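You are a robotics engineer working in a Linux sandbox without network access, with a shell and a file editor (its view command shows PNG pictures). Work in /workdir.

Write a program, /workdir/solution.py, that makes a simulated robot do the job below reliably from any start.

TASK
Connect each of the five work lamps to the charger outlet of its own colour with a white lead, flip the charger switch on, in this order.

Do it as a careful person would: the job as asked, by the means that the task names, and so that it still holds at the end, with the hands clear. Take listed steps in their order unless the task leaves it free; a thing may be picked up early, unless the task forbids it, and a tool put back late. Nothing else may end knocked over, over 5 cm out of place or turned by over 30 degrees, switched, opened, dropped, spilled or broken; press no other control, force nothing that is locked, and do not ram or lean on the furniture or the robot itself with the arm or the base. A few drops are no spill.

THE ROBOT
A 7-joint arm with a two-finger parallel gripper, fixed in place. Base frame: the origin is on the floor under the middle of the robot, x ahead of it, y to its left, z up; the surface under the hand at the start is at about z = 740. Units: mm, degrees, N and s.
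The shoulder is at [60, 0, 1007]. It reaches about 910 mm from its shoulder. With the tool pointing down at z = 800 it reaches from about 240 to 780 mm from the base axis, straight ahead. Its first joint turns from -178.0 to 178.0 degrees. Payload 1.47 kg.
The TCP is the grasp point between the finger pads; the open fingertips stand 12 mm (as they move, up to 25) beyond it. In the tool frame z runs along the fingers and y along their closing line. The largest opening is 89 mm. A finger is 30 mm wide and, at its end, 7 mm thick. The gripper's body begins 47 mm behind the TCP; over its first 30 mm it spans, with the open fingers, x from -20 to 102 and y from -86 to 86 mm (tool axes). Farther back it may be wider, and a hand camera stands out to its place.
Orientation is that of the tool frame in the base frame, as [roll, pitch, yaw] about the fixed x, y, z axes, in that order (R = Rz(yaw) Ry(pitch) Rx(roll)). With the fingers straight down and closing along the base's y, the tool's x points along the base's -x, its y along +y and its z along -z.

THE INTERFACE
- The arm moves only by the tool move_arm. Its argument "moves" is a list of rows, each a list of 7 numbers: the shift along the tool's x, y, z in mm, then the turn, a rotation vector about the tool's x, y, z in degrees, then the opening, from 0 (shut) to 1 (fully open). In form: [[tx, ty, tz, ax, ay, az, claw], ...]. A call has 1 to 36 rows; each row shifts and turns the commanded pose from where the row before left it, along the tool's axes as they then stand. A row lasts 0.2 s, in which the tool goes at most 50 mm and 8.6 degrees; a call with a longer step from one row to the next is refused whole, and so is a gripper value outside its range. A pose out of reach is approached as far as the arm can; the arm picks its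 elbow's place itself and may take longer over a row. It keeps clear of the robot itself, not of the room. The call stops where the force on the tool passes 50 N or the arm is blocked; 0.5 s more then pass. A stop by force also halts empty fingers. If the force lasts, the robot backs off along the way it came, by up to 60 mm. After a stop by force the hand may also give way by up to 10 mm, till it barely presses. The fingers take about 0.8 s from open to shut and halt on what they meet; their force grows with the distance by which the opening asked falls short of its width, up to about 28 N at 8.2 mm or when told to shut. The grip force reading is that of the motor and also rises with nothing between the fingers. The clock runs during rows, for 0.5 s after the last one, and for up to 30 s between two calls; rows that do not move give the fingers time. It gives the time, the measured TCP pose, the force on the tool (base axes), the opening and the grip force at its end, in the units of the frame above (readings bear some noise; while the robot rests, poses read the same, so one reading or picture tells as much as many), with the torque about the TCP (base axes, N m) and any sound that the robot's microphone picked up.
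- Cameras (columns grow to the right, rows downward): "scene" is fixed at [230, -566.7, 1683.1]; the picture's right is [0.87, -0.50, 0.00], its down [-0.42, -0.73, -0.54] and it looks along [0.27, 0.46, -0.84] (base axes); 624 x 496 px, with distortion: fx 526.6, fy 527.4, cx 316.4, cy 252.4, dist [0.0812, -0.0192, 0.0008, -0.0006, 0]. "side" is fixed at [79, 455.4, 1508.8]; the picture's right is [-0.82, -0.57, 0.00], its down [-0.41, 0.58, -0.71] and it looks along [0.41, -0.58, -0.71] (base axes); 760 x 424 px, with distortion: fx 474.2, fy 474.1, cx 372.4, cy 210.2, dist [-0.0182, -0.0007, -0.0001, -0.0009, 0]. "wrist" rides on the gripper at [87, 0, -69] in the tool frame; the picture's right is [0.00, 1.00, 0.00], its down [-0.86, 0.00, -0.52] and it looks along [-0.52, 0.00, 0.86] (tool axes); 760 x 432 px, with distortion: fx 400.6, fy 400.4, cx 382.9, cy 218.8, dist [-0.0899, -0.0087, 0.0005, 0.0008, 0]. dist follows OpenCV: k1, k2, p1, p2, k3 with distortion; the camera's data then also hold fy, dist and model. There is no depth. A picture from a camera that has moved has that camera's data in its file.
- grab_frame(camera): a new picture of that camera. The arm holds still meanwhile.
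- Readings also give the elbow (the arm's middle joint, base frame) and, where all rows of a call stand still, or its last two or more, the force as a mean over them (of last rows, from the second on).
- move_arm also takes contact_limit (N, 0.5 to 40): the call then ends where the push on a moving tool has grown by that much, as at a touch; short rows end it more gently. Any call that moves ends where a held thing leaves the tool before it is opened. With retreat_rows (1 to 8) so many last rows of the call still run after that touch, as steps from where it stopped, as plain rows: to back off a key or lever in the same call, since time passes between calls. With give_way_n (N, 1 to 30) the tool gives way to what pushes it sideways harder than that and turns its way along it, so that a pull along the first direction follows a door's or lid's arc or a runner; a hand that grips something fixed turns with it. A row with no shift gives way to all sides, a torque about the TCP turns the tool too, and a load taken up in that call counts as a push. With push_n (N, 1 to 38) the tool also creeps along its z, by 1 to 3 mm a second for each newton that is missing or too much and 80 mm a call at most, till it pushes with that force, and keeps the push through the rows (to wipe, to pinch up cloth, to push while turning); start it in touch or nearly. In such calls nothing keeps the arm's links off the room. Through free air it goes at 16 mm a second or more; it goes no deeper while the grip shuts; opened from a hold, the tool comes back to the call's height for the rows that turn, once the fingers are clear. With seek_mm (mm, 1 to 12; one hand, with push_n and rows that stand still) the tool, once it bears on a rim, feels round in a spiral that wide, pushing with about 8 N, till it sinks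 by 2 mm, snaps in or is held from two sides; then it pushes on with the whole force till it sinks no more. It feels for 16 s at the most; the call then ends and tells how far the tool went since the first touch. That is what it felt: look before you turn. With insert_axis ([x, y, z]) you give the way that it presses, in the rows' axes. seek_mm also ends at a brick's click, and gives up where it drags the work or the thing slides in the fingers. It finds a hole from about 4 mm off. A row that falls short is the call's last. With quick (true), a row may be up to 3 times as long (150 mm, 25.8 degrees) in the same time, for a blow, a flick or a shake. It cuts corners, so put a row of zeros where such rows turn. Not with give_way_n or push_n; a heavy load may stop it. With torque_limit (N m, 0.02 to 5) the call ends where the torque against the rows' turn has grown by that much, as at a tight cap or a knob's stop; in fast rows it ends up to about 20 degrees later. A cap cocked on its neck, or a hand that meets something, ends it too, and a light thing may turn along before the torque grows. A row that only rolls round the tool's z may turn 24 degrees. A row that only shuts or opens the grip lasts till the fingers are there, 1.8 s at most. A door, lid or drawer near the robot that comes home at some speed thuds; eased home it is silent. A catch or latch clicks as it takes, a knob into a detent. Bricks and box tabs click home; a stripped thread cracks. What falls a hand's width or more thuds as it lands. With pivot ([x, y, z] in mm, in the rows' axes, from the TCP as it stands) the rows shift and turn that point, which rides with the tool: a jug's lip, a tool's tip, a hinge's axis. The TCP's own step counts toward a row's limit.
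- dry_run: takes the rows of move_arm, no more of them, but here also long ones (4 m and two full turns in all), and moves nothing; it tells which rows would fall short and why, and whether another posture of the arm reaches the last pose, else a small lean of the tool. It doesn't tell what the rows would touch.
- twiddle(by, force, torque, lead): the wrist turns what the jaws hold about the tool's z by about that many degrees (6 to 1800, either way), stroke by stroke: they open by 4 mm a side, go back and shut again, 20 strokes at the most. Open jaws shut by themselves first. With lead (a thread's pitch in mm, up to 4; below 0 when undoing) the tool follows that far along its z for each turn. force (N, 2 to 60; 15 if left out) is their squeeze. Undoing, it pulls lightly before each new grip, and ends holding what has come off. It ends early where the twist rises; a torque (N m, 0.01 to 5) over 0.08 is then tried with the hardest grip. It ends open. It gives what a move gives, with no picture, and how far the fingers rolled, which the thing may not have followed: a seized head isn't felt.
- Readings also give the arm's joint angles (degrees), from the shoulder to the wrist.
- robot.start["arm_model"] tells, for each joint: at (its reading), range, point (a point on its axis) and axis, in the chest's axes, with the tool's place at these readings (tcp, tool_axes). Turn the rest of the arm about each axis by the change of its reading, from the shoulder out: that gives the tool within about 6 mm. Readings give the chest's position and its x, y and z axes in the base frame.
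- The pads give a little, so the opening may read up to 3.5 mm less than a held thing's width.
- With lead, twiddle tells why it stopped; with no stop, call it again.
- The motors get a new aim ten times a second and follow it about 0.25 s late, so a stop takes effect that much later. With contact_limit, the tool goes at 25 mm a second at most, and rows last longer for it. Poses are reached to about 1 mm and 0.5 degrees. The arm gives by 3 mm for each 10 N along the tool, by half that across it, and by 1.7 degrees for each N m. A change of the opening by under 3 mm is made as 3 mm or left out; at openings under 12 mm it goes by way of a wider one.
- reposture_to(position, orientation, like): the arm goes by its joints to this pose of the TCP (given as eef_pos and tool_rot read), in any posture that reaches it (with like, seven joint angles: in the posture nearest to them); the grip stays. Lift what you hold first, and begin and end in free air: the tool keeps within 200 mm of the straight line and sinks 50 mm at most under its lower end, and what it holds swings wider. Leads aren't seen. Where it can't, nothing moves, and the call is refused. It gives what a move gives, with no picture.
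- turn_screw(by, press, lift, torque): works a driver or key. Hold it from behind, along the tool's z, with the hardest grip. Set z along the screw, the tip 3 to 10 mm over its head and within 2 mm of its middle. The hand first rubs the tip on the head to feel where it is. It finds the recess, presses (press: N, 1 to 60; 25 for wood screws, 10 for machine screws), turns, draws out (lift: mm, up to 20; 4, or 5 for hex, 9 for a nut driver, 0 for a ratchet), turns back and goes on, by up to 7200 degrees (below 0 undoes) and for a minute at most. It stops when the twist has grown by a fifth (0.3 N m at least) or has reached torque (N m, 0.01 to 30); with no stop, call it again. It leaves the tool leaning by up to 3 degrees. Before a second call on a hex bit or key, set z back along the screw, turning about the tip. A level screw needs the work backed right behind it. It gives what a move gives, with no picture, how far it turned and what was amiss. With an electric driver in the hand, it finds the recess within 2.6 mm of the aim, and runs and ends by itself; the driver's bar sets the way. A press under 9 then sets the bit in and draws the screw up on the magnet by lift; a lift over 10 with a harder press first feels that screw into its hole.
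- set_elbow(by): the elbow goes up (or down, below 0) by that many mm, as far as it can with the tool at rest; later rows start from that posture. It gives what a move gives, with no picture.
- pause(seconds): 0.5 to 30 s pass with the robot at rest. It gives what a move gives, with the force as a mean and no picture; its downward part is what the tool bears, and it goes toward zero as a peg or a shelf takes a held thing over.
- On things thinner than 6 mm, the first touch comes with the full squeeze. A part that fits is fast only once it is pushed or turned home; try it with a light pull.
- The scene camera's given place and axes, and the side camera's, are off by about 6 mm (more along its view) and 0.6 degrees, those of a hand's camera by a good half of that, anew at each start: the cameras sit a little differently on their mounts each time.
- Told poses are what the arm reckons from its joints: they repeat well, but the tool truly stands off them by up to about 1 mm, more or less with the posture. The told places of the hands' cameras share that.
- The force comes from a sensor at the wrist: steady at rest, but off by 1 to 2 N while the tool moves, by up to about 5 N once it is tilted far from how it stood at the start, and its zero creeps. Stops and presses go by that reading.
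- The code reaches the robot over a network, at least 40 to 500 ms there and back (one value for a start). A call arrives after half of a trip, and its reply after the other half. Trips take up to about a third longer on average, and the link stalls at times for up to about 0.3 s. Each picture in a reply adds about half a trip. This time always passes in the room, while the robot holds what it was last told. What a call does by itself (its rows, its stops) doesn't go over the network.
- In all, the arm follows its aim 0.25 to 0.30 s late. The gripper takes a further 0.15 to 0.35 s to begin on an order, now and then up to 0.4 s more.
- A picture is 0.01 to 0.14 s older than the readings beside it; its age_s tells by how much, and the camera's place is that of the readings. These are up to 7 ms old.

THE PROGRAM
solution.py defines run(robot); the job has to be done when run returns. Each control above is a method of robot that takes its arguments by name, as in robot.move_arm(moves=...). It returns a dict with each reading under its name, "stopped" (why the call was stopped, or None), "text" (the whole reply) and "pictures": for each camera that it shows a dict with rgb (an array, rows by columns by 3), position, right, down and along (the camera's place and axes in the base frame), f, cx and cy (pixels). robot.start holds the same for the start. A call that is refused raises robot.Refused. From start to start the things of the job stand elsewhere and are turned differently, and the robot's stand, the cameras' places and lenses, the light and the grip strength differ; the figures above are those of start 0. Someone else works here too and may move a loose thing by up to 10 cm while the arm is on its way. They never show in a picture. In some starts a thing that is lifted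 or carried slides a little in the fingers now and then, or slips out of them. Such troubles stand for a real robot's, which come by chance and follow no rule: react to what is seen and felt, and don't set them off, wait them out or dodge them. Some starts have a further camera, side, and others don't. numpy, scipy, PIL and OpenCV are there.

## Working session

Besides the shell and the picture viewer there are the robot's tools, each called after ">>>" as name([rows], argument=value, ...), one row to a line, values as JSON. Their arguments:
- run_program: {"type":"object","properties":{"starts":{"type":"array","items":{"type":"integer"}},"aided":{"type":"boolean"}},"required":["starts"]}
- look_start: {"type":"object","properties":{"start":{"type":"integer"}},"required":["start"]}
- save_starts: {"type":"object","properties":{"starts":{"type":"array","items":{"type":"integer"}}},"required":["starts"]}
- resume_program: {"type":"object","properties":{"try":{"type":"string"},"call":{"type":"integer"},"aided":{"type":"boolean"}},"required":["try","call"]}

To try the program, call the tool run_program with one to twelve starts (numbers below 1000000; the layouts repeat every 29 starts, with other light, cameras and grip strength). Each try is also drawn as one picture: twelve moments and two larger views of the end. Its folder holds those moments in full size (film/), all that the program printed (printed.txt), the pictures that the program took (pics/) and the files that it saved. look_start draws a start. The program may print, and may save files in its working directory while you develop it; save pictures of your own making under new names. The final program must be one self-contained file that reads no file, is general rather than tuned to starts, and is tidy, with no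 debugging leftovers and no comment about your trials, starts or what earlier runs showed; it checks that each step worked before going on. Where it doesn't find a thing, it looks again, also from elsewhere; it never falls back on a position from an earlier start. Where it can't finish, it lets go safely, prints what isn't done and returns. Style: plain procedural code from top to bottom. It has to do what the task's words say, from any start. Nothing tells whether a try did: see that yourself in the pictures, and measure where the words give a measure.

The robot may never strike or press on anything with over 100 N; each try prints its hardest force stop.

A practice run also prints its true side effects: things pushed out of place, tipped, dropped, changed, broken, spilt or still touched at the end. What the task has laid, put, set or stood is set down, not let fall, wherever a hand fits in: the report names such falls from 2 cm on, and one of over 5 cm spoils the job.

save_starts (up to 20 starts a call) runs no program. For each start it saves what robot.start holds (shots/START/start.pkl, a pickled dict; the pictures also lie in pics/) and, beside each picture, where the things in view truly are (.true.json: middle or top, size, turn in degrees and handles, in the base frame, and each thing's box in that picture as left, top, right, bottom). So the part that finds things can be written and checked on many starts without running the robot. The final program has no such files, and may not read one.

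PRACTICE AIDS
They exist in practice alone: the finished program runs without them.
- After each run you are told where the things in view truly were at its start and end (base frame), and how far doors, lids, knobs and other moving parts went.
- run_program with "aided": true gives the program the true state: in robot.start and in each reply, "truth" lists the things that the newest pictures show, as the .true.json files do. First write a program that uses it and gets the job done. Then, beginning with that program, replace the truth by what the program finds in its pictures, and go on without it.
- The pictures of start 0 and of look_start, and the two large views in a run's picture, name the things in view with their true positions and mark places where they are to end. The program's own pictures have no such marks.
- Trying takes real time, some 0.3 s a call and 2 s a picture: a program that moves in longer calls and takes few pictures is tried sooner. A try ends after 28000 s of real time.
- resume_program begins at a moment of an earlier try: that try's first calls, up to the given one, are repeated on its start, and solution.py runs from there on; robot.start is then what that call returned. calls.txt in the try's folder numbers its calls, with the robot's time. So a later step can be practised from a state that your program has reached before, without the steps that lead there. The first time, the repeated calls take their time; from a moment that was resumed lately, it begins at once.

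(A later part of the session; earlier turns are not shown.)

>>> run_program(starts=[705379,878972,345994,720266,805838,542181,172008,144857,665147,858620,749035,845068], aided=false)

```text
start 705379: the program ran to its end; ended at 878 s after 442 calls; force stops 0; side effects: none; picture: runs/037_start705379/film.png
truly, at the start (base frame, mm): charging lead middle [466.0, 214.0, 742.0]; charging plug middle [427.0, 91.0, 746.0], turned -113.0 degrees; charging plug middle [470.0, 85.0, 746.0], turned -85.0 degrees; charging lead middle [629.0, 249.0, 742.0]; charging plug middle [603.0, 130.0, 746.0], turned 40.0 degrees; charging plug middle [645.0, 118.0, 746.0], turned 85.0 degrees; charging lead middle [588.0, -229.0, 742.0]; charging plug middle [536.0, -111.0, 746.0], turned -68.0 degrees; charging plug middle [579.0, -100.0, 746.0], turned -86.0 degrees; charging lead middle [497.0, -413.0, 743.0]; charging plug middle [430.0, -303.0, 746.0], turned -149.0 degrees; charging plug middle [470.0, -286.0, 746.0], turned -177.0 degrees; charging lead middle [534.0, -487.0, 743.0]; charging plug middle [562.0, -362.0, 746.0], turned -110.0 degrees; charging plug middle [603.0, -378.0, 746.0], turned 112.0 degrees; charger switch middle [739.0, -176.0, 818.0], slid to 0.0 (shut 0.0, open 14.0)
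truly, at the end (base frame, mm): charging lead middle [544.0, 60.0, 755.0]; charging plug middle [662.0, -27.0, 776.0], turned 112.0 degrees; charging plug middle [662.0, 150.0, 776.0], turned -177.0 degrees; charging lead middle [565.0, 76.0, 761.0]; charging plug middle [662.0, -71.0, 776.0], turned 133.0 degrees; charging plug middle [662.0, 231.0, 776.0], turned 146.0 degrees; charging lead middle [550.0, -47.0, 755.0]; charging plug middle [662.0, 70.0, 776.0], turned -13.0 degrees; charging plug middle [662.0, -159.0, 776.0], turned -10.0 degrees; charging lead middle [544.0, -217.0, 757.0]; charging plug middle [662.0, -115.0, 776.0], turned 6.0 degrees; charging plug middle [662.0, -300.0, 776.0], turned 44.0 degrees; charging lead middle [543.0, -297.0, 756.0]; charging plug middle [662.0, -203.0, 776.0], turned 8.0 degrees; charging plug middle [660.0, -379.0, 776.0], turned 26.0 degrees; charger switch middle [739.0, -190.0, 818.0], slid to 14.0 (shut 0.0, open 14.0)
truly, parts that move: charger switch slides from 0 (shut) to 14 (open) mm: 0 at the start, 0 to 14 on the way, 14 at the end
Done: all five lamps are connected and the charger is on.

start 878972: the program ran to its end; ended at 1183 s after 505 calls; force stops 0; side effects: none; picture: runs/037_start878972/film.png
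truly, at the start (base frame, mm): charging lead middle [419.0, 299.0, 742.0]; charging plug middle [476.0, 183.0, 746.0], turned -69.0 degrees; charging plug middle [511.0, 209.0, 746.0], turned -41.0 degrees; charging lead middle [624.0, 331.0, 742.0]; charging plug middle [627.0, 216.0, 746.0], turned 16.0 degrees; charging plug middle [670.0, 207.0, 746.0], turned 173.0 degrees; charging lead middle [584.0, -106.0, 742.0]; charging plug middle [519.0, -4.0, 746.0], turned -130.0 degrees; charging plug middle [554.0, 23.0, 746.0], turned 109.0 degrees; charging lead middle [438.0, -377.0, 742.0]; charging plug middle [410.0, -251.0, 746.0], turned -79.0 degrees; charging plug middle [454.0, -249.0, 746.0], turned -98.0 degrees; charging lead middle [602.0, -395.0, 742.0]; charging plug middle [593.0, -266.0, 746.0], turned -87.0 degrees; charging plug middle [637.0, -271.0, 746.0], turned -106.0 degrees; charger switch middle [739.0, -126.0, 818.0], slid to 0.0 (shut 0.0, open 14.0)
truly, at the end (base frame, mm): charging lead middle [542.0, 114.0, 757.0]; charging plug middle [662.0, 23.0, 776.0], turned -3.0 degrees; charging plug middle [660.0, 200.0, 776.0], turned 114.0 degrees; charging lead middle [554.0, 25.0, 758.0]; charging plug middle [662.0, 120.0, 776.0], turned -28.0 degrees; charging plug middle [662.0, -109.0, 776.0], turned -90.0 degrees; charging lead middle [565.0, 131.0, 757.0]; charging plug middle [662.0, 280.0, 776.0], turned -178.0 degrees; charging plug middle [662.0, -21.0, 776.0], turned 64.0 degrees; charging lead middle [541.0, -242.0, 757.0]; charging plug middle [662.0, -153.0, 776.0], turned -173.0 degrees; charging plug middle [658.0, -330.0, 776.0], turned 22.0 degrees; charging lead middle [545.0, -165.0, 756.0]; charging plug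 middle [662.0, -65.0, 776.0], turned -101.0 degrees; charging plug middle [663.0, -250.0, 776.0], turned 49.0 degrees; charger switch middle [739.0, -140.0, 818.0], slid to 14.0 (shut 0.0, open 14.0)
truly, parts that move: charger switch slides from 0 (shut) to 14 (open) mm: 0 at the start, 0 to 14 on the way, 14 at the end
Done: all five lamps are connected and the charger is on.

start 345994: the program ran to its end; ended at 688 s after 375 calls; force stops 0; side effects: none; picture: runs/037_start345994/film.png
truly, at the start (base frame, mm): charging lead middle [514.0, 199.0, 743.0]; charging plug middle [464.0, 75.0, 746.0], turned 12.0 degrees; charging plug middle [500.0, 78.0, 746.0], turned -75.0 degrees; charging lead middle [543.0, 208.0, 744.0]; charging plug middle [566.0, 81.0, 746.0], turned 12.0 degrees; charging plug middle [607.0, 97.0, 746.0], turned 5.0 degrees; charging lead middle [508.0, -175.0, 742.0]; charging plug middle [462.0, -58.0, 746.0], turned -52.0 degrees; charging plug middle [504.0, -44.0, 746.0], turned 116.0 degrees; charging lead middle [461.0, -389.0, 742.0]; charging plug middle [415.0, -269.0, 746.0], turned -70.0 degrees; charging plug middle [458.0, -260.0, 746.0], turned -89.0 degrees; charging lead middle [569.0, -387.0, 742.0]; charging plug middle [546.0, -260.0, 746.0], turned -102.0 degrees; charging plug middle [590.0, -260.0, 746.0], turned -100.0 degrees; charger switch middle [739.0, -176.0, 818.0], slid to 0.0 (shut 0.0, open 14.0)
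truly, at the end (base frame, mm): charging lead middle [551.0, 84.0, 754.0]; charging plug middle [662.0, -27.0, 776.0], turned 91.0 degrees; charging plug middle [662.0, 150.0, 777.0], turned 1.0 degrees; charging lead middle [571.0, 82.0, 757.0]; charging plug middle [662.0, -71.0, 776.0], turned 162.0 degrees; charging plug middle [663.0, 230.0, 776.0], turned 95.0 degrees; charging lead middle [550.0, -42.0, 756.0]; charging plug middle [663.0, 70.0, 776.0], turned 83.0 degrees; charging plug middle [662.0, -159.0, 776.0], turned 27.0 degrees; charging lead middle [544.0, -291.0, 755.0]; charging plug middle [662.0, -203.0, 776.0], turned -23.0 degrees; charging plug middle [662.0, -381.0, 776.0], turned 69.0 degrees; charging lead middle [544.0, -209.0, 756.0]; charging plug middle [662.0, -115.0, 776.0], turned 33.0 degrees; charging plug middle [663.0, -300.0, 776.0], turned 45.0 degrees; charger switch middle [739.0, -190.0, 818.0], slid to 14.0 (shut 0.0, open 14.0)
truly, parts that move: charger switch slides from 0 (shut) to 14 (open) mm: 0 at the start, 0 to 14 on the way, 14 at the end
Done: all five lamps are connected and the charger is on.

start 720266: the program ran to its end; ended at 657 s after 336 calls; force stops 0; side effects: none; picture: runs/037_start720266/film.png
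truly, at the start (base frame, mm): charging lead middle [433.0, 91.0, 742.0]; charging plug middle [377.0, -25.0, 746.0], turned -121.0 degrees; charging plug middle [419.0, -37.0, 746.0], turned -93.0 degrees; charging lead middle [503.0, 224.0, 742.0]; charging plug middle [536.0, 100.0, 746.0], turned -81.0 degrees; charging plug middle [576.0, 118.0, 746.0], turned -53.0 degrees; charging lead middle [476.0, -164.0, 742.0]; charging plug middle [474.0, -35.0, 746.0], turned -90.0 degrees; charging plug middle [518.0, -42.0, 746.0], turned -109.0 degrees; charging lead middle [339.0, -361.0, 742.0]; charging plug middle [389.0, -242.0, 746.0], turned -114.0 degrees; charging plug middle [426.0, -266.0, 746.0], turned -132.0 degrees; charging lead middle [521.0, -489.0, 742.0]; charging plug middle [537.0, -361.0, 746.0], turned -98.0 degrees; charging plug middle [579.0, -374.0, 746.0], turned -117.0 degrees; charger switch middle [739.0, -176.0, 818.0], slid to 0.0 (shut 0.0, open 14.0)
truly, at the end (base frame, mm): charging lead middle [543.0, 63.0, 757.0]; charging plug middle [662.0, -27.0, 776.0], turned 110.0 degrees; charging plug middle [663.0, 150.0, 776.0], turned 77.0 degrees; charging lead middle [564.0, 79.0, 757.0]; charging plug middle [662.0, -71.0, 776.0], turned 23.0 degrees; charging plug middle [660.0, 229.0, 776.0], turned 169.0 degrees; charging lead middle [550.0, -45.0, 756.0]; charging plug middle [662.0, 71.0, 776.0], turned 172.0 degrees; charging plug middle [662.0, -159.0, 776.0], turned 61.0 degrees; charging lead middle [544.0, -210.0, 756.0]; charging plug middle [662.0, -115.0, 776.0], turned 103.0 degrees; charging plug middle [663.0, -301.0, 776.0], turned 19.0 degrees; charging lead middle [543.0, -296.0, 757.0]; charging plug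 middle [662.0, -203.0, 776.0], turned 155.0 degrees; charging plug middle [662.0, -380.0, 776.0], turned 46.0 degrees; charger switch middle [739.0, -190.0, 818.0], slid to 14.0 (shut 0.0, open 14.0)
truly, parts that move: charger switch slides from 0 (shut) to 14 (open) mm: 0 at the start, 0 to 14 on the way, 14 at the end
Done: all five lamps are connected and the charger is on.

start 805838: the program ran to its end; ended at 651 s after 357 calls; force stops 0; side effects: none; picture: runs/037_start805838/film.png
truly, at the start (base frame, mm): charging lead middle [515.0, 119.0, 742.0]; charging plug middle [447.0, 9.0, 746.0], turned -127.0 degrees; charging plug middle [488.0, -7.0, 746.0], turned -99.0 degrees; charging lead middle [661.0, 245.0, 742.0]; charging plug middle [613.0, 133.0, 746.0], turned -44.0 degrees; charging plug middle [653.0, 114.0, 746.0], turned 74.0 degrees; charging lead middle [576.0, -244.0, 742.0]; charging plug middle [581.0, -115.0, 746.0], turned -93.0 degrees; charging plug middle [624.0, -124.0, 746.0], turned -112.0 degrees; charging lead middle [491.0, -386.0, 742.0]; charging plug middle [469.0, -259.0, 746.0], turned -81.0 degrees; charging plug middle [513.0, -259.0, 746.0], turned -100.0 degrees; charging lead middle [603.0, -365.0, 742.0]; charging plug middle [618.0, -237.0, 746.0], turned -98.0 degrees; charging plug middle [660.0, -250.0, 746.0], turned -117.0 degrees; charger switch middle [789.0, -176.0, 818.0], slid to 0.0 (shut 0.0, open 14.0)
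truly, at the end (base frame, mm): charging lead middle [592.0, 63.0, 756.0]; charging plug middle [712.0, -27.0, 776.0], turned 30.0 degrees; charging plug middle [709.0, 150.0, 776.0], turned 156.0 degrees; charging lead middle [617.0, 76.0, 757.0]; charging plug middle [712.0, -71.0, 776.0], turned -45.0 degrees; charging plug middle [713.0, 231.0, 776.0], turned -54.0 degrees; charging lead middle [600.0, -46.0, 757.0]; charging plug middle [713.0, 70.0, 776.0], turned -151.0 degrees; charging plug middle [712.0, -159.0, 776.0], turned 14.0 degrees; charging lead middle [593.0, -291.0, 757.0]; charging plug middle [712.0, -203.0, 776.0], turned 110.0 degrees; charging plug middle [712.0, -381.0, 776.0], turned -91.0 degrees; charging lead middle [594.0, -209.0, 756.0]; charging plug middle [712.0, -115.0, 776.0], turned 117.0 degrees; charging plug middle [712.0, -300.0, 776.0], turned 54.0 degrees; charger switch middle [789.0, -190.0, 818.0], slid to 14.0 (shut 0.0, open 14.0)
truly, parts that move: charger switch slides from 0 (shut) to 14 (open) mm: 0 at the start, 0 to 14 on the way, 14 at the end
Done: all five lamps are connected and the charger is on.

start 542181: the program ran to its end; ended at 817 s after 427 calls; force stops 0; side effects: none; picture: runs/037_start542181/film.png
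truly, at the start (base frame, mm): charging lead middle [472.0, 195.0, 742.0]; charging plug middle [419.0, 77.0, 746.0], turned -119.0 degrees; charging plug middle [462.0, 66.0, 746.0], turned -91.0 degrees; charging lead middle [616.0, 140.0, 742.0]; charging plug middle [577.0, 17.0, 746.0], turned -113.0 degrees; charging plug middle [621.0, 11.0, 746.0], turned -85.0 degrees; charging lead middle [500.0, -213.0, 742.0]; charging plug middle [453.0, -93.0, 746.0], turned -47.0 degrees; charging plug middle [497.0, -85.0, 746.0], turned -105.0 degrees; charging lead middle [428.0, -419.0, 742.0]; charging plug middle [402.0, -293.0, 746.0], turned -80.0 degrees; charging plug middle [446.0, -292.0, 746.0], turned -98.0 degrees; charging lead middle [575.0, -403.0, 742.0]; charging plug middle [507.0, -294.0, 747.0], turned -157.0 degrees; charging plug middle [549.0, -277.0, 746.0], turned -69.0 degrees; charger switch middle [739.0, -176.0, 818.0], slid to 0.0 (shut 0.0, open 14.0)
truly, at the end (base frame, mm): charging lead middle [544.0, 63.0, 757.0]; charging plug middle [662.0, -27.0, 776.0], turned -103.0 degrees; charging plug middle [663.0, 150.0, 776.0], turned 167.0 degrees; charging lead middle [599.0, 95.0, 762.0]; charging plug middle [662.0, -71.0, 776.0], turned -33.0 degrees; charging plug middle [660.0, 230.0, 776.0], turned 162.0 degrees; charging lead middle [550.0, -46.0, 758.0]; charging plug middle [663.0, 70.0, 776.0], turned 175.0 degrees; charging plug middle [662.0, -159.0, 776.0], turned 93.0 degrees; charging lead middle [544.0, -291.0, 757.0]; charging plug middle [662.0, -203.0, 776.0], turned -15.0 degrees; charging plug middle [662.0, -381.0, 776.0], turned 172.0 degrees; charging lead middle [544.0, -212.0, 756.0]; charging plug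 middle [662.0, -115.0, 776.0], turned 150.0 degrees; charging plug middle [663.0, -301.0, 776.0], turned 11.0 degrees; charger switch middle [739.0, -190.0, 818.0], slid to 14.0 (shut 0.0, open 14.0)
truly, parts that move: charger switch slides from 0 (shut) to 14 (open) mm: 0 at the start, 0 to 14 on the way, 14 at the end
Done: all five lamps are connected and the charger is on.

start 172008: the program ran to its end; ended at 597 s after 328 calls; force stops 0; side effects: none; picture: runs/037_start172008/film.png
truly, at the start (base frame, mm): charging lead middle [404.0, 123.0, 742.0]; charging plug middle [368.0, 0.0, 746.0], turned -112.0 degrees; charging plug middle [412.0, -5.0, 746.0], turned -84.0 degrees; charging lead middle [552.0, 191.0, 742.0]; charging plug middle [527.0, 65.0, 746.0], turned -107.0 degrees; charging plug middle [571.0, 63.0, 746.0], turned -79.0 degrees; charging lead middle [504.0, -155.0, 742.0]; charging plug middle [446.0, -37.0, 746.0], turned 103.0 degrees; charging plug middle [489.0, -33.0, 746.0], turned -143.0 degrees; charging lead middle [401.0, -346.0, 742.0]; charging plug middle [437.0, -222.0, 746.0], turned -108.0 degrees; charging plug middle [477.0, -242.0, 746.0], turned -126.0 degrees; charging lead middle [587.0, -503.0, 742.0]; charging plug middle [570.0, -375.0, 746.0], turned -84.0 degrees; charging plug middle [614.0, -377.0, 746.0], turned -103.0 degrees; charger switch middle [739.0, -176.0, 818.0], slid to 0.0 (shut 0.0, open 14.0)
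truly, at the end (base frame, mm): charging lead middle [550.0, -44.0, 758.0]; charging plug middle [662.0, -159.0, 776.0], turned 165.0 degrees; charging plug middle [662.0, 70.0, 776.0], turned -167.0 degrees; charging lead middle [565.0, 80.0, 756.0]; charging plug middle [662.0, -71.0, 776.0], turned -151.0 degrees; charging plug middle [660.0, 230.0, 776.0], turned 145.0 degrees; charging lead middle [545.0, 49.0, 756.0]; charging plug middle [662.0, 150.0, 776.0], turned 62.0 degrees; charging plug middle [662.0, -27.0, 776.0], turned 11.0 degrees; charging lead middle [544.0, -210.0, 756.0]; charging plug middle [662.0, -115.0, 776.0], turned 163.0 degrees; charging plug middle [663.0, -300.0, 776.0], turned 53.0 degrees; charging lead middle [543.0, -291.0, 757.0]; charging plug middle [662.0, -203.0, 776.0], turned 145.0 degrees; charging plug middle [662.0, -381.0, 776.0], turned 155.0 degrees; charger switch middle [739.0, -190.0, 818.0], slid to 14.0 (shut 0.0, open 14.0)
truly, parts that move: charger switch slides from 0 (shut) to 14 (open) mm: 0 at the start, 0 to 14 on the way, 14 at the end
Done: all five lamps are connected and the charger is on.

start 144857: the program ran to its end; ended at 770 s after 392 calls; force stops 0; side effects: none; picture: runs/037_start144857/film.png
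truly, at the start (base frame, mm): charging lead middle [424.0, 131.0, 742.0]; charging plug middle [424.0, 2.0, 746.0], turned -95.0 degrees; charging plug middle [467.0, 9.0, 746.0], turned -67.0 degrees; charging lead middle [632.0, 193.0, 742.0]; charging plug middle [585.0, 75.0, 746.0], turned -89.0 degrees; charging plug middle [627.0, 64.0, 746.0], turned 57.0 degrees; charging lead middle [517.0, -246.0, 742.0]; charging plug middle [434.0, -148.0, 746.0], turned -51.0 degrees; charging plug middle [472.0, -126.0, 746.0], turned -69.0 degrees; charging lead middle [434.0, -387.0, 742.0]; charging plug middle [430.0, -258.0, 746.0], turned -89.0 degrees; charging plug middle [473.0, -264.0, 746.0], turned -108.0 degrees; charging lead middle [585.0, -452.0, 742.0]; charging plug middle [584.0, -323.0, 746.0], turned -91.0 degrees; charging plug middle [627.0, -330.0, 746.0], turned -109.0 degrees; charger switch middle [739.0, -176.0, 818.0], slid to 0.0 (shut 0.0, open 14.0)
truly, at the end (base frame, mm): charging lead middle [544.0, 63.0, 757.0]; charging plug middle [662.0, -27.0, 776.0], turned -132.0 degrees; charging plug middle [663.0, 150.0, 776.0], turned 82.0 degrees; charging lead middle [598.0, 94.0, 762.0]; charging plug middle [662.0, -71.0, 776.0], turned 84.0 degrees; charging plug middle [663.0, 230.0, 776.0], turned 15.0 degrees; charging lead middle [550.0, -46.0, 757.0]; charging plug middle [663.0, 70.0, 776.0], turned 167.0 degrees; charging plug middle [662.0, -159.0, 776.0], turned 38.0 degrees; charging lead middle [543.0, -290.0, 757.0]; charging plug middle [662.0, -203.0, 776.0], turned 169.0 degrees; charging plug middle [663.0, -380.0, 776.0], turned 162.0 degrees; charging lead middle [544.0, -210.0, 757.0]; charging plug middle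 [662.0, -115.0, 776.0], turned 103.0 degrees; charging plug middle [660.0, -299.0, 776.0], turned 100.0 degrees; charger switch middle [739.0, -190.0, 818.0], slid to 14.0 (shut 0.0, open 14.0)
truly, parts that move: charger switch slides from 0 (shut) to 14 (open) mm: 0 at the start, 0 to 14 on the way, 14 at the end
Done: all five lamps are connected and the charger is on.

start 665147: the program ran to its end; ended at 784 s after 374 calls; force stops 0; side effects: none; picture: runs/037_start665147/film.png
truly, at the start (base frame, mm): charging lead middle [469.0, 167.0, 742.0]; charging plug middle [422.0, 47.0, 746.0], turned -117.0 degrees; charging plug middle [465.0, 38.0, 746.0], turned -89.0 degrees; charging lead middle [643.0, 178.0, 742.0]; charging plug middle [604.0, 63.0, 746.0], turned -41.0 degrees; charging plug middle [644.0, 46.0, 746.0], turned 79.0 degrees; charging lead middle [443.0, -199.0, 742.0]; charging plug middle [478.0, -75.0, 746.0], turned -107.0 degrees; charging plug middle [518.0, -94.0, 746.0], turned -125.0 degrees; charging lead middle [554.0, -310.0, 742.0]; charging plug middle [563.0, -196.0, 746.0], turned -168.0 degrees; charging plug middle [607.0, -189.0, 746.0], turned 92.0 degrees; charging lead middle [670.0, -428.0, 742.0]; charging plug middle [579.0, -337.0, 746.0], turned 132.0 degrees; charging plug middle [615.0, -312.0, 746.0], turned -75.0 degrees; charger switch middle [739.0, -126.0, 818.0], slid to 0.0 (shut 0.0, open 14.0)
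truly, at the end (base frame, mm): charging lead middle [544.0, 114.0, 756.0]; charging plug middle [662.0, 23.0, 776.0], turned -38.0 degrees; charging plug middle [663.0, 200.0, 776.0], turned 86.0 degrees; charging lead middle [564.0, 126.0, 757.0]; charging plug middle [661.0, -21.0, 777.0], turned 1.0 degrees; charging plug middle [660.0, 279.0, 776.0], turned 97.0 degrees; charging lead middle [550.0, 5.0, 757.0]; charging plug middle [662.0, 121.0, 776.0], turned 155.0 degrees; charging plug middle [662.0, -109.0, 776.0], turned -102.0 degrees; charging lead middle [545.0, -143.0, 757.0]; charging plug middle [662.0, -65.0, 776.0], turned 138.0 degrees; charging plug middle [659.0, -250.0, 776.0], turned 100.0 degrees; charging lead middle [544.0, -247.0, 756.0]; charging plug middle [662.0, -153.0, 776.0], turned -113.0 degrees; charging plug middle [663.0, -330.0, 776.0], turned 68.0 degrees; charger switch middle [739.0, -140.0, 818.0], slid to 14.0 (shut 0.0, open 14.0)
truly, parts that move: charger switch slides from 0 (shut) to 14 (open) mm: 0 at the start, 0 to 14 on the way, 14 at the end
Done: all five lamps are connected and the charger is on.

start 858620: the program ran to its end; ended at 599 s after 329 calls; force stops 0; side effects: none; picture: runs/037_start858620/film.png
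truly, at the start (base frame, mm): charging lead middle [422.0, 45.0, 742.0]; charging plug middle [397.0, -81.0, 746.0], turned -106.0 degrees; charging plug middle [441.0, -82.0, 746.0], turned -78.0 degrees; charging lead middle [601.0, 130.0, 742.0]; charging plug middle [578.0, 3.0, 746.0], turned -105.0 degrees; charging plug middle [622.0, 3.0, 746.0], turned -77.0 degrees; charging lead middle [576.0, -182.0, 742.0]; charging plug middle [489.0, -87.0, 746.0], turned -49.0 degrees; charging plug middle [527.0, -63.0, 746.0], turned -68.0 degrees; charging lead middle [489.0, -348.0, 742.0]; charging plug middle [395.0, -260.0, 746.0], turned -44.0 degrees; charging plug middle [430.0, -234.0, 746.0], turned -63.0 degrees; charging lead middle [643.0, -457.0, 742.0]; charging plug middle [603.0, -335.0, 746.0], turned -73.0 degrees; charging plug middle [647.0, -328.0, 746.0], turned -92.0 degrees; charger switch middle [739.0, -226.0, 818.0], slid to 0.0 (shut 0.0, open 14.0)
truly, at the end (base frame, mm): charging lead middle [543.0, 13.0, 757.0]; charging plug middle [662.0, -77.0, 776.0], turned 178.0 degrees; charging plug middle [662.0, 100.0, 776.0], turned 154.0 degrees; charging lead middle [569.0, 29.0, 758.0]; charging plug middle [662.0, -121.0, 776.0], turned 165.0 degrees; charging plug middle [662.0, 180.0, 776.0], turned 95.0 degrees; charging lead middle [554.0, -93.0, 756.0]; charging plug middle [662.0, 20.0, 776.0], turned 21.0 degrees; charging plug middle [662.0, -209.0, 776.0], turned 2.0 degrees; charging lead middle [544.0, -350.0, 754.0]; charging plug middle [662.0, -253.0, 776.0], turned 54.0 degrees; charging plug middle [662.0, -430.0, 776.0], turned -84.0 degrees; charging lead middle [544.0, -257.0, 757.0]; charging plug middle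 [662.0, -165.0, 776.0], turned -12.0 degrees; charging plug middle [663.0, -349.0, 776.0], turned 9.0 degrees; charger switch middle [739.0, -240.0, 818.0], slid to 14.0 (shut 0.0, open 14.0)
truly, parts that move: charger switch slides from 0 (shut) to 14 (open) mm: 0 at the start, 0 to 14 on the way, 14 at the end
Done: all five lamps are connected and the charger is on.

start 749035: the program ran to its end; ended at 665 s after 368 calls; force stops 0; side effects: none; picture: runs/037_start749035/film.png
truly, at the start (base frame, mm): charging lead middle [375.0, 126.0, 742.0]; charging plug middle [400.0, 0.0, 746.0], turned -84.0 degrees; charging plug middle [441.0, 15.0, 746.0], turned -56.0 degrees; charging lead middle [651.0, 319.0, 742.0]; charging plug middle [641.0, 191.0, 746.0], turned -99.0 degrees; charging plug middle [685.0, 195.0, 746.0], turned -72.0 degrees; charging lead middle [656.0, -46.0, 742.0]; charging plug middle [559.0, 40.0, 746.0], turned 128.0 degrees; charging plug middle [594.0, 67.0, 746.0], turned -55.0 degrees; charging lead middle [427.0, -246.0, 742.0]; charging plug middle [436.0, -118.0, 746.0], turned -95.0 degrees; charging plug middle [479.0, -128.0, 746.0], turned -114.0 degrees; charging lead middle [557.0, -403.0, 742.0]; charging plug middle [607.0, -284.0, 746.0], turned -114.0 degrees; charging plug middle [644.0, -307.0, 746.0], turned -132.0 degrees; charger switch middle [789.0, -126.0, 818.0], slid to 0.0 (shut 0.0, open 14.0)
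truly, at the end (base frame, mm): charging lead middle [592.0, 112.0, 757.0]; charging plug middle [712.0, 23.0, 776.0], turned 7.0 degrees; charging plug middle [709.0, 199.0, 776.0], turned 180.0 degrees; charging lead middle [615.0, 129.0, 756.0]; charging plug middle [712.0, -21.0, 776.0], turned -174.0 degrees; charging plug middle [712.0, 280.0, 776.0], turned 165.0 degrees; charging lead middle [657.0, -20.0, 763.0]; charging plug middle [712.0, 120.0, 776.0], turned 140.0 degrees; charging plug middle [712.0, -109.0, 776.0], turned 151.0 degrees; charging lead middle [592.0, -159.0, 757.0]; charging plug middle [712.0, -65.0, 776.0], turned -179.0 degrees; charging plug middle [709.0, -250.0, 776.0], turned -32.0 degrees; charging lead middle [594.0, -245.0, 756.0]; charging plug middle [712.0, -153.0, 776.0], turned 164.0 degrees; charging plug middle [713.0, -331.0, 776.0], turned -84.0 degrees; charger switch middle [789.0, -140.0, 818.0], slid to 14.0 (shut 0.0, open 14.0)
truly, parts that move: charger switch slides from 0 (shut) to 14 (open) mm: 0 at the start, 0 to 14 on the way, 14 at the end
Done: all five lamps are connected and the charger is on.

start 845068: the program ran to its end; ended at 676 s after 329 calls; force stops 0; side effects: none; picture: runs/037_start845068/film.png
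truly, at the start (base frame, mm): charging lead middle [461.0, 57.0, 742.0]; charging plug middle [413.0, -63.0, 746.0], turned -117.0 degrees; charging plug middle [456.0, -72.0, 746.0], turned -89.0 degrees; charging lead middle [583.0, 143.0, 742.0]; charging plug middle [586.0, 14.0, 746.0], turned -94.0 degrees; charging plug middle [629.0, 23.0, 746.0], turned -66.0 degrees; charging lead middle [541.0, -189.0, 742.0]; charging plug middle [565.0, -62.0, 746.0], turned -102.0 degrees; charging plug middle [606.0, -78.0, 746.0], turned -120.0 degrees; charging lead middle [540.0, -570.0, 742.0]; charging plug middle [525.0, -442.0, 746.0], turned -84.0 degrees; charging plug middle [569.0, -444.0, 746.0], turned -103.0 degrees; charging lead middle [617.0, -440.0, 742.0]; charging plug middle [587.0, -315.0, 746.0], turned -78.0 degrees; charging plug middle [631.0, -312.0, 746.0], turned -96.0 degrees; charger switch middle [739.0, -226.0, 818.0], slid to 0.0 (shut 0.0, open 14.0)
truly, at the end (base frame, mm): charging lead middle [543.0, 13.0, 757.0]; charging plug middle [662.0, -77.0, 776.0], turned 117.0 degrees; charging plug middle [662.0, 100.0, 776.0], turned 92.0 degrees; charging lead middle [567.0, 34.0, 757.0]; charging plug middle [662.0, -121.0, 776.0], turned -6.0 degrees; charging plug middle [662.0, 180.0, 776.0], turned 40.0 degrees; charging lead middle [547.0, -246.0, 755.0]; charging plug middle [662.0, -165.0, 776.0], turned 37.0 degrees; charging plug middle [662.0, -350.0, 776.0], turned 49.0 degrees; charging lead middle [568.0, -136.0, 770.0]; charging plug middle [662.0, 21.0, 776.0], turned -28.0 degrees; charging plug middle [662.0, -209.0, 776.0], turned 70.0 degrees; charging lead middle [571.0, -308.0, 770.0]; charging plug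 middle [662.0, -253.0, 776.0], turned 3.0 degrees; charging plug middle [662.0, -430.0, 776.0], turned -88.0 degrees; charger switch middle [739.0, -240.0, 818.0], slid to 14.0 (shut 0.0, open 14.0)
truly, parts that move: charger switch slides from 0 (shut) to 14 (open) mm: 0 at the start, 0 to 14 on the way, 14 at the end
Done: all five lamps are connected and the charger is on.
```

```bash
cd /workdir; cp solution.py dev/final_v8.py; ls runs/037_start878972 runs/037_start878972/film; python - <<'E'
import cv2,glob
print(cv2.imread('/workdir/runs/037_start878972/film.png').shape)
E
```

```text
runs/037_start878972:
calls.txt
film
film.png
pics
printed.txt
solution.py

runs/037_start878972/film:
00_0s.png
01_40s.png
02_107s.png
03_151s.png
04_212s.png
05_300s.png
06_374s.png
07_517s.png
08_725s.png
09_896s.png
10_1057s.png
11_1183s.png
(1000, 1280, 3)
```

View /workdir/runs/037_start878972/film.png

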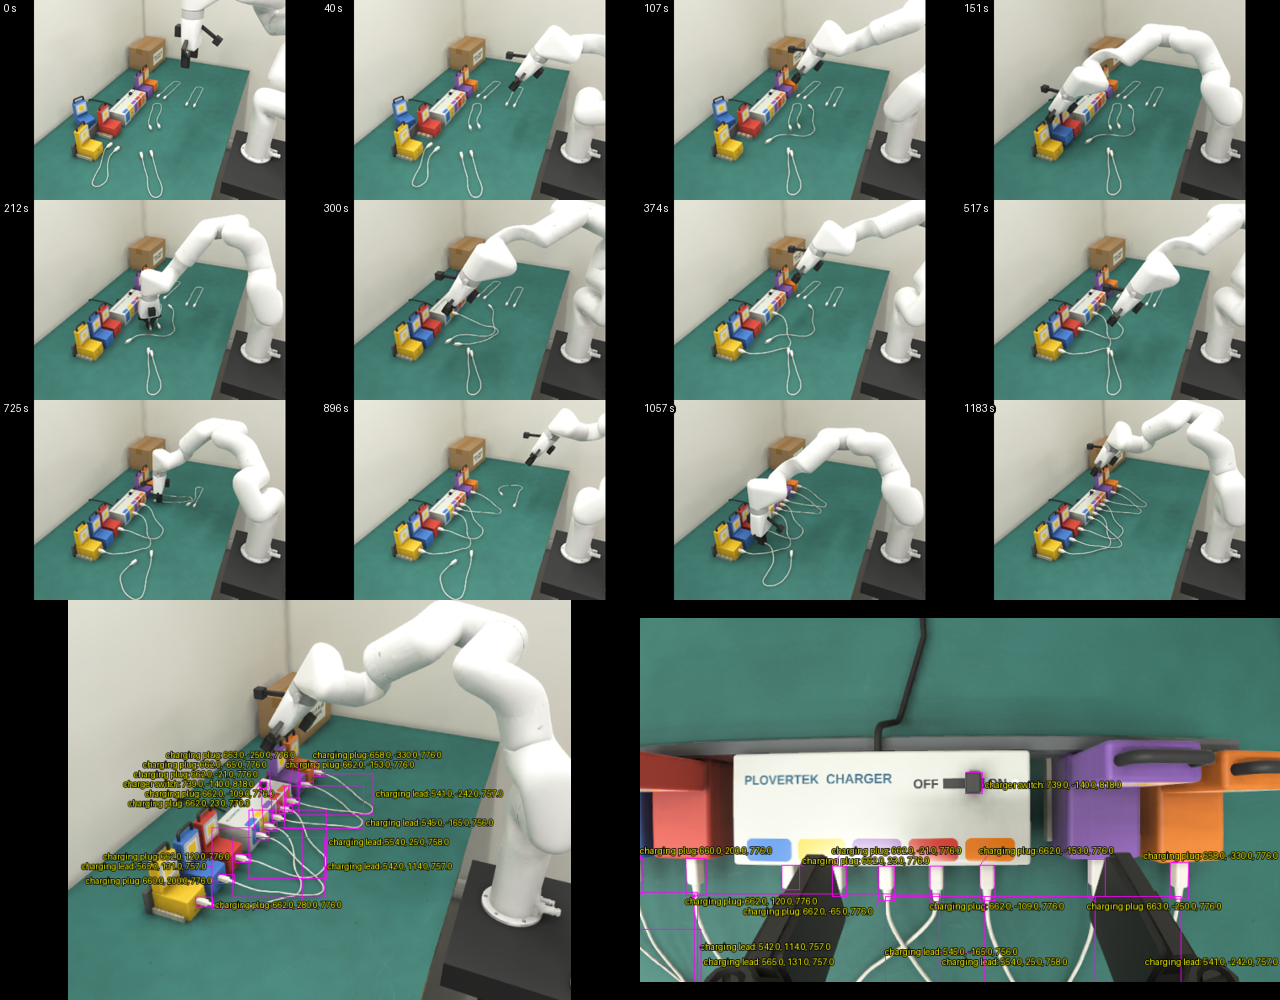

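```bash
cd /workdir; python - <<'E'
import random
random.seed(1418)
pick=lambda l: random.randrange(100,34000)*29+l
print([135110,849256,145412,386620,524449]+[pick(l) for l in (19,25,21,1,4,18,0)])
E
md5sum solution.py
```

```text
[135110, 849256, 145412, 386620, 524449, 36124, 496360, 897252, 657953, 696410, 789079, 331644]
2280411b842a6b85d8589ec65b2a2fc0  solution.py
```

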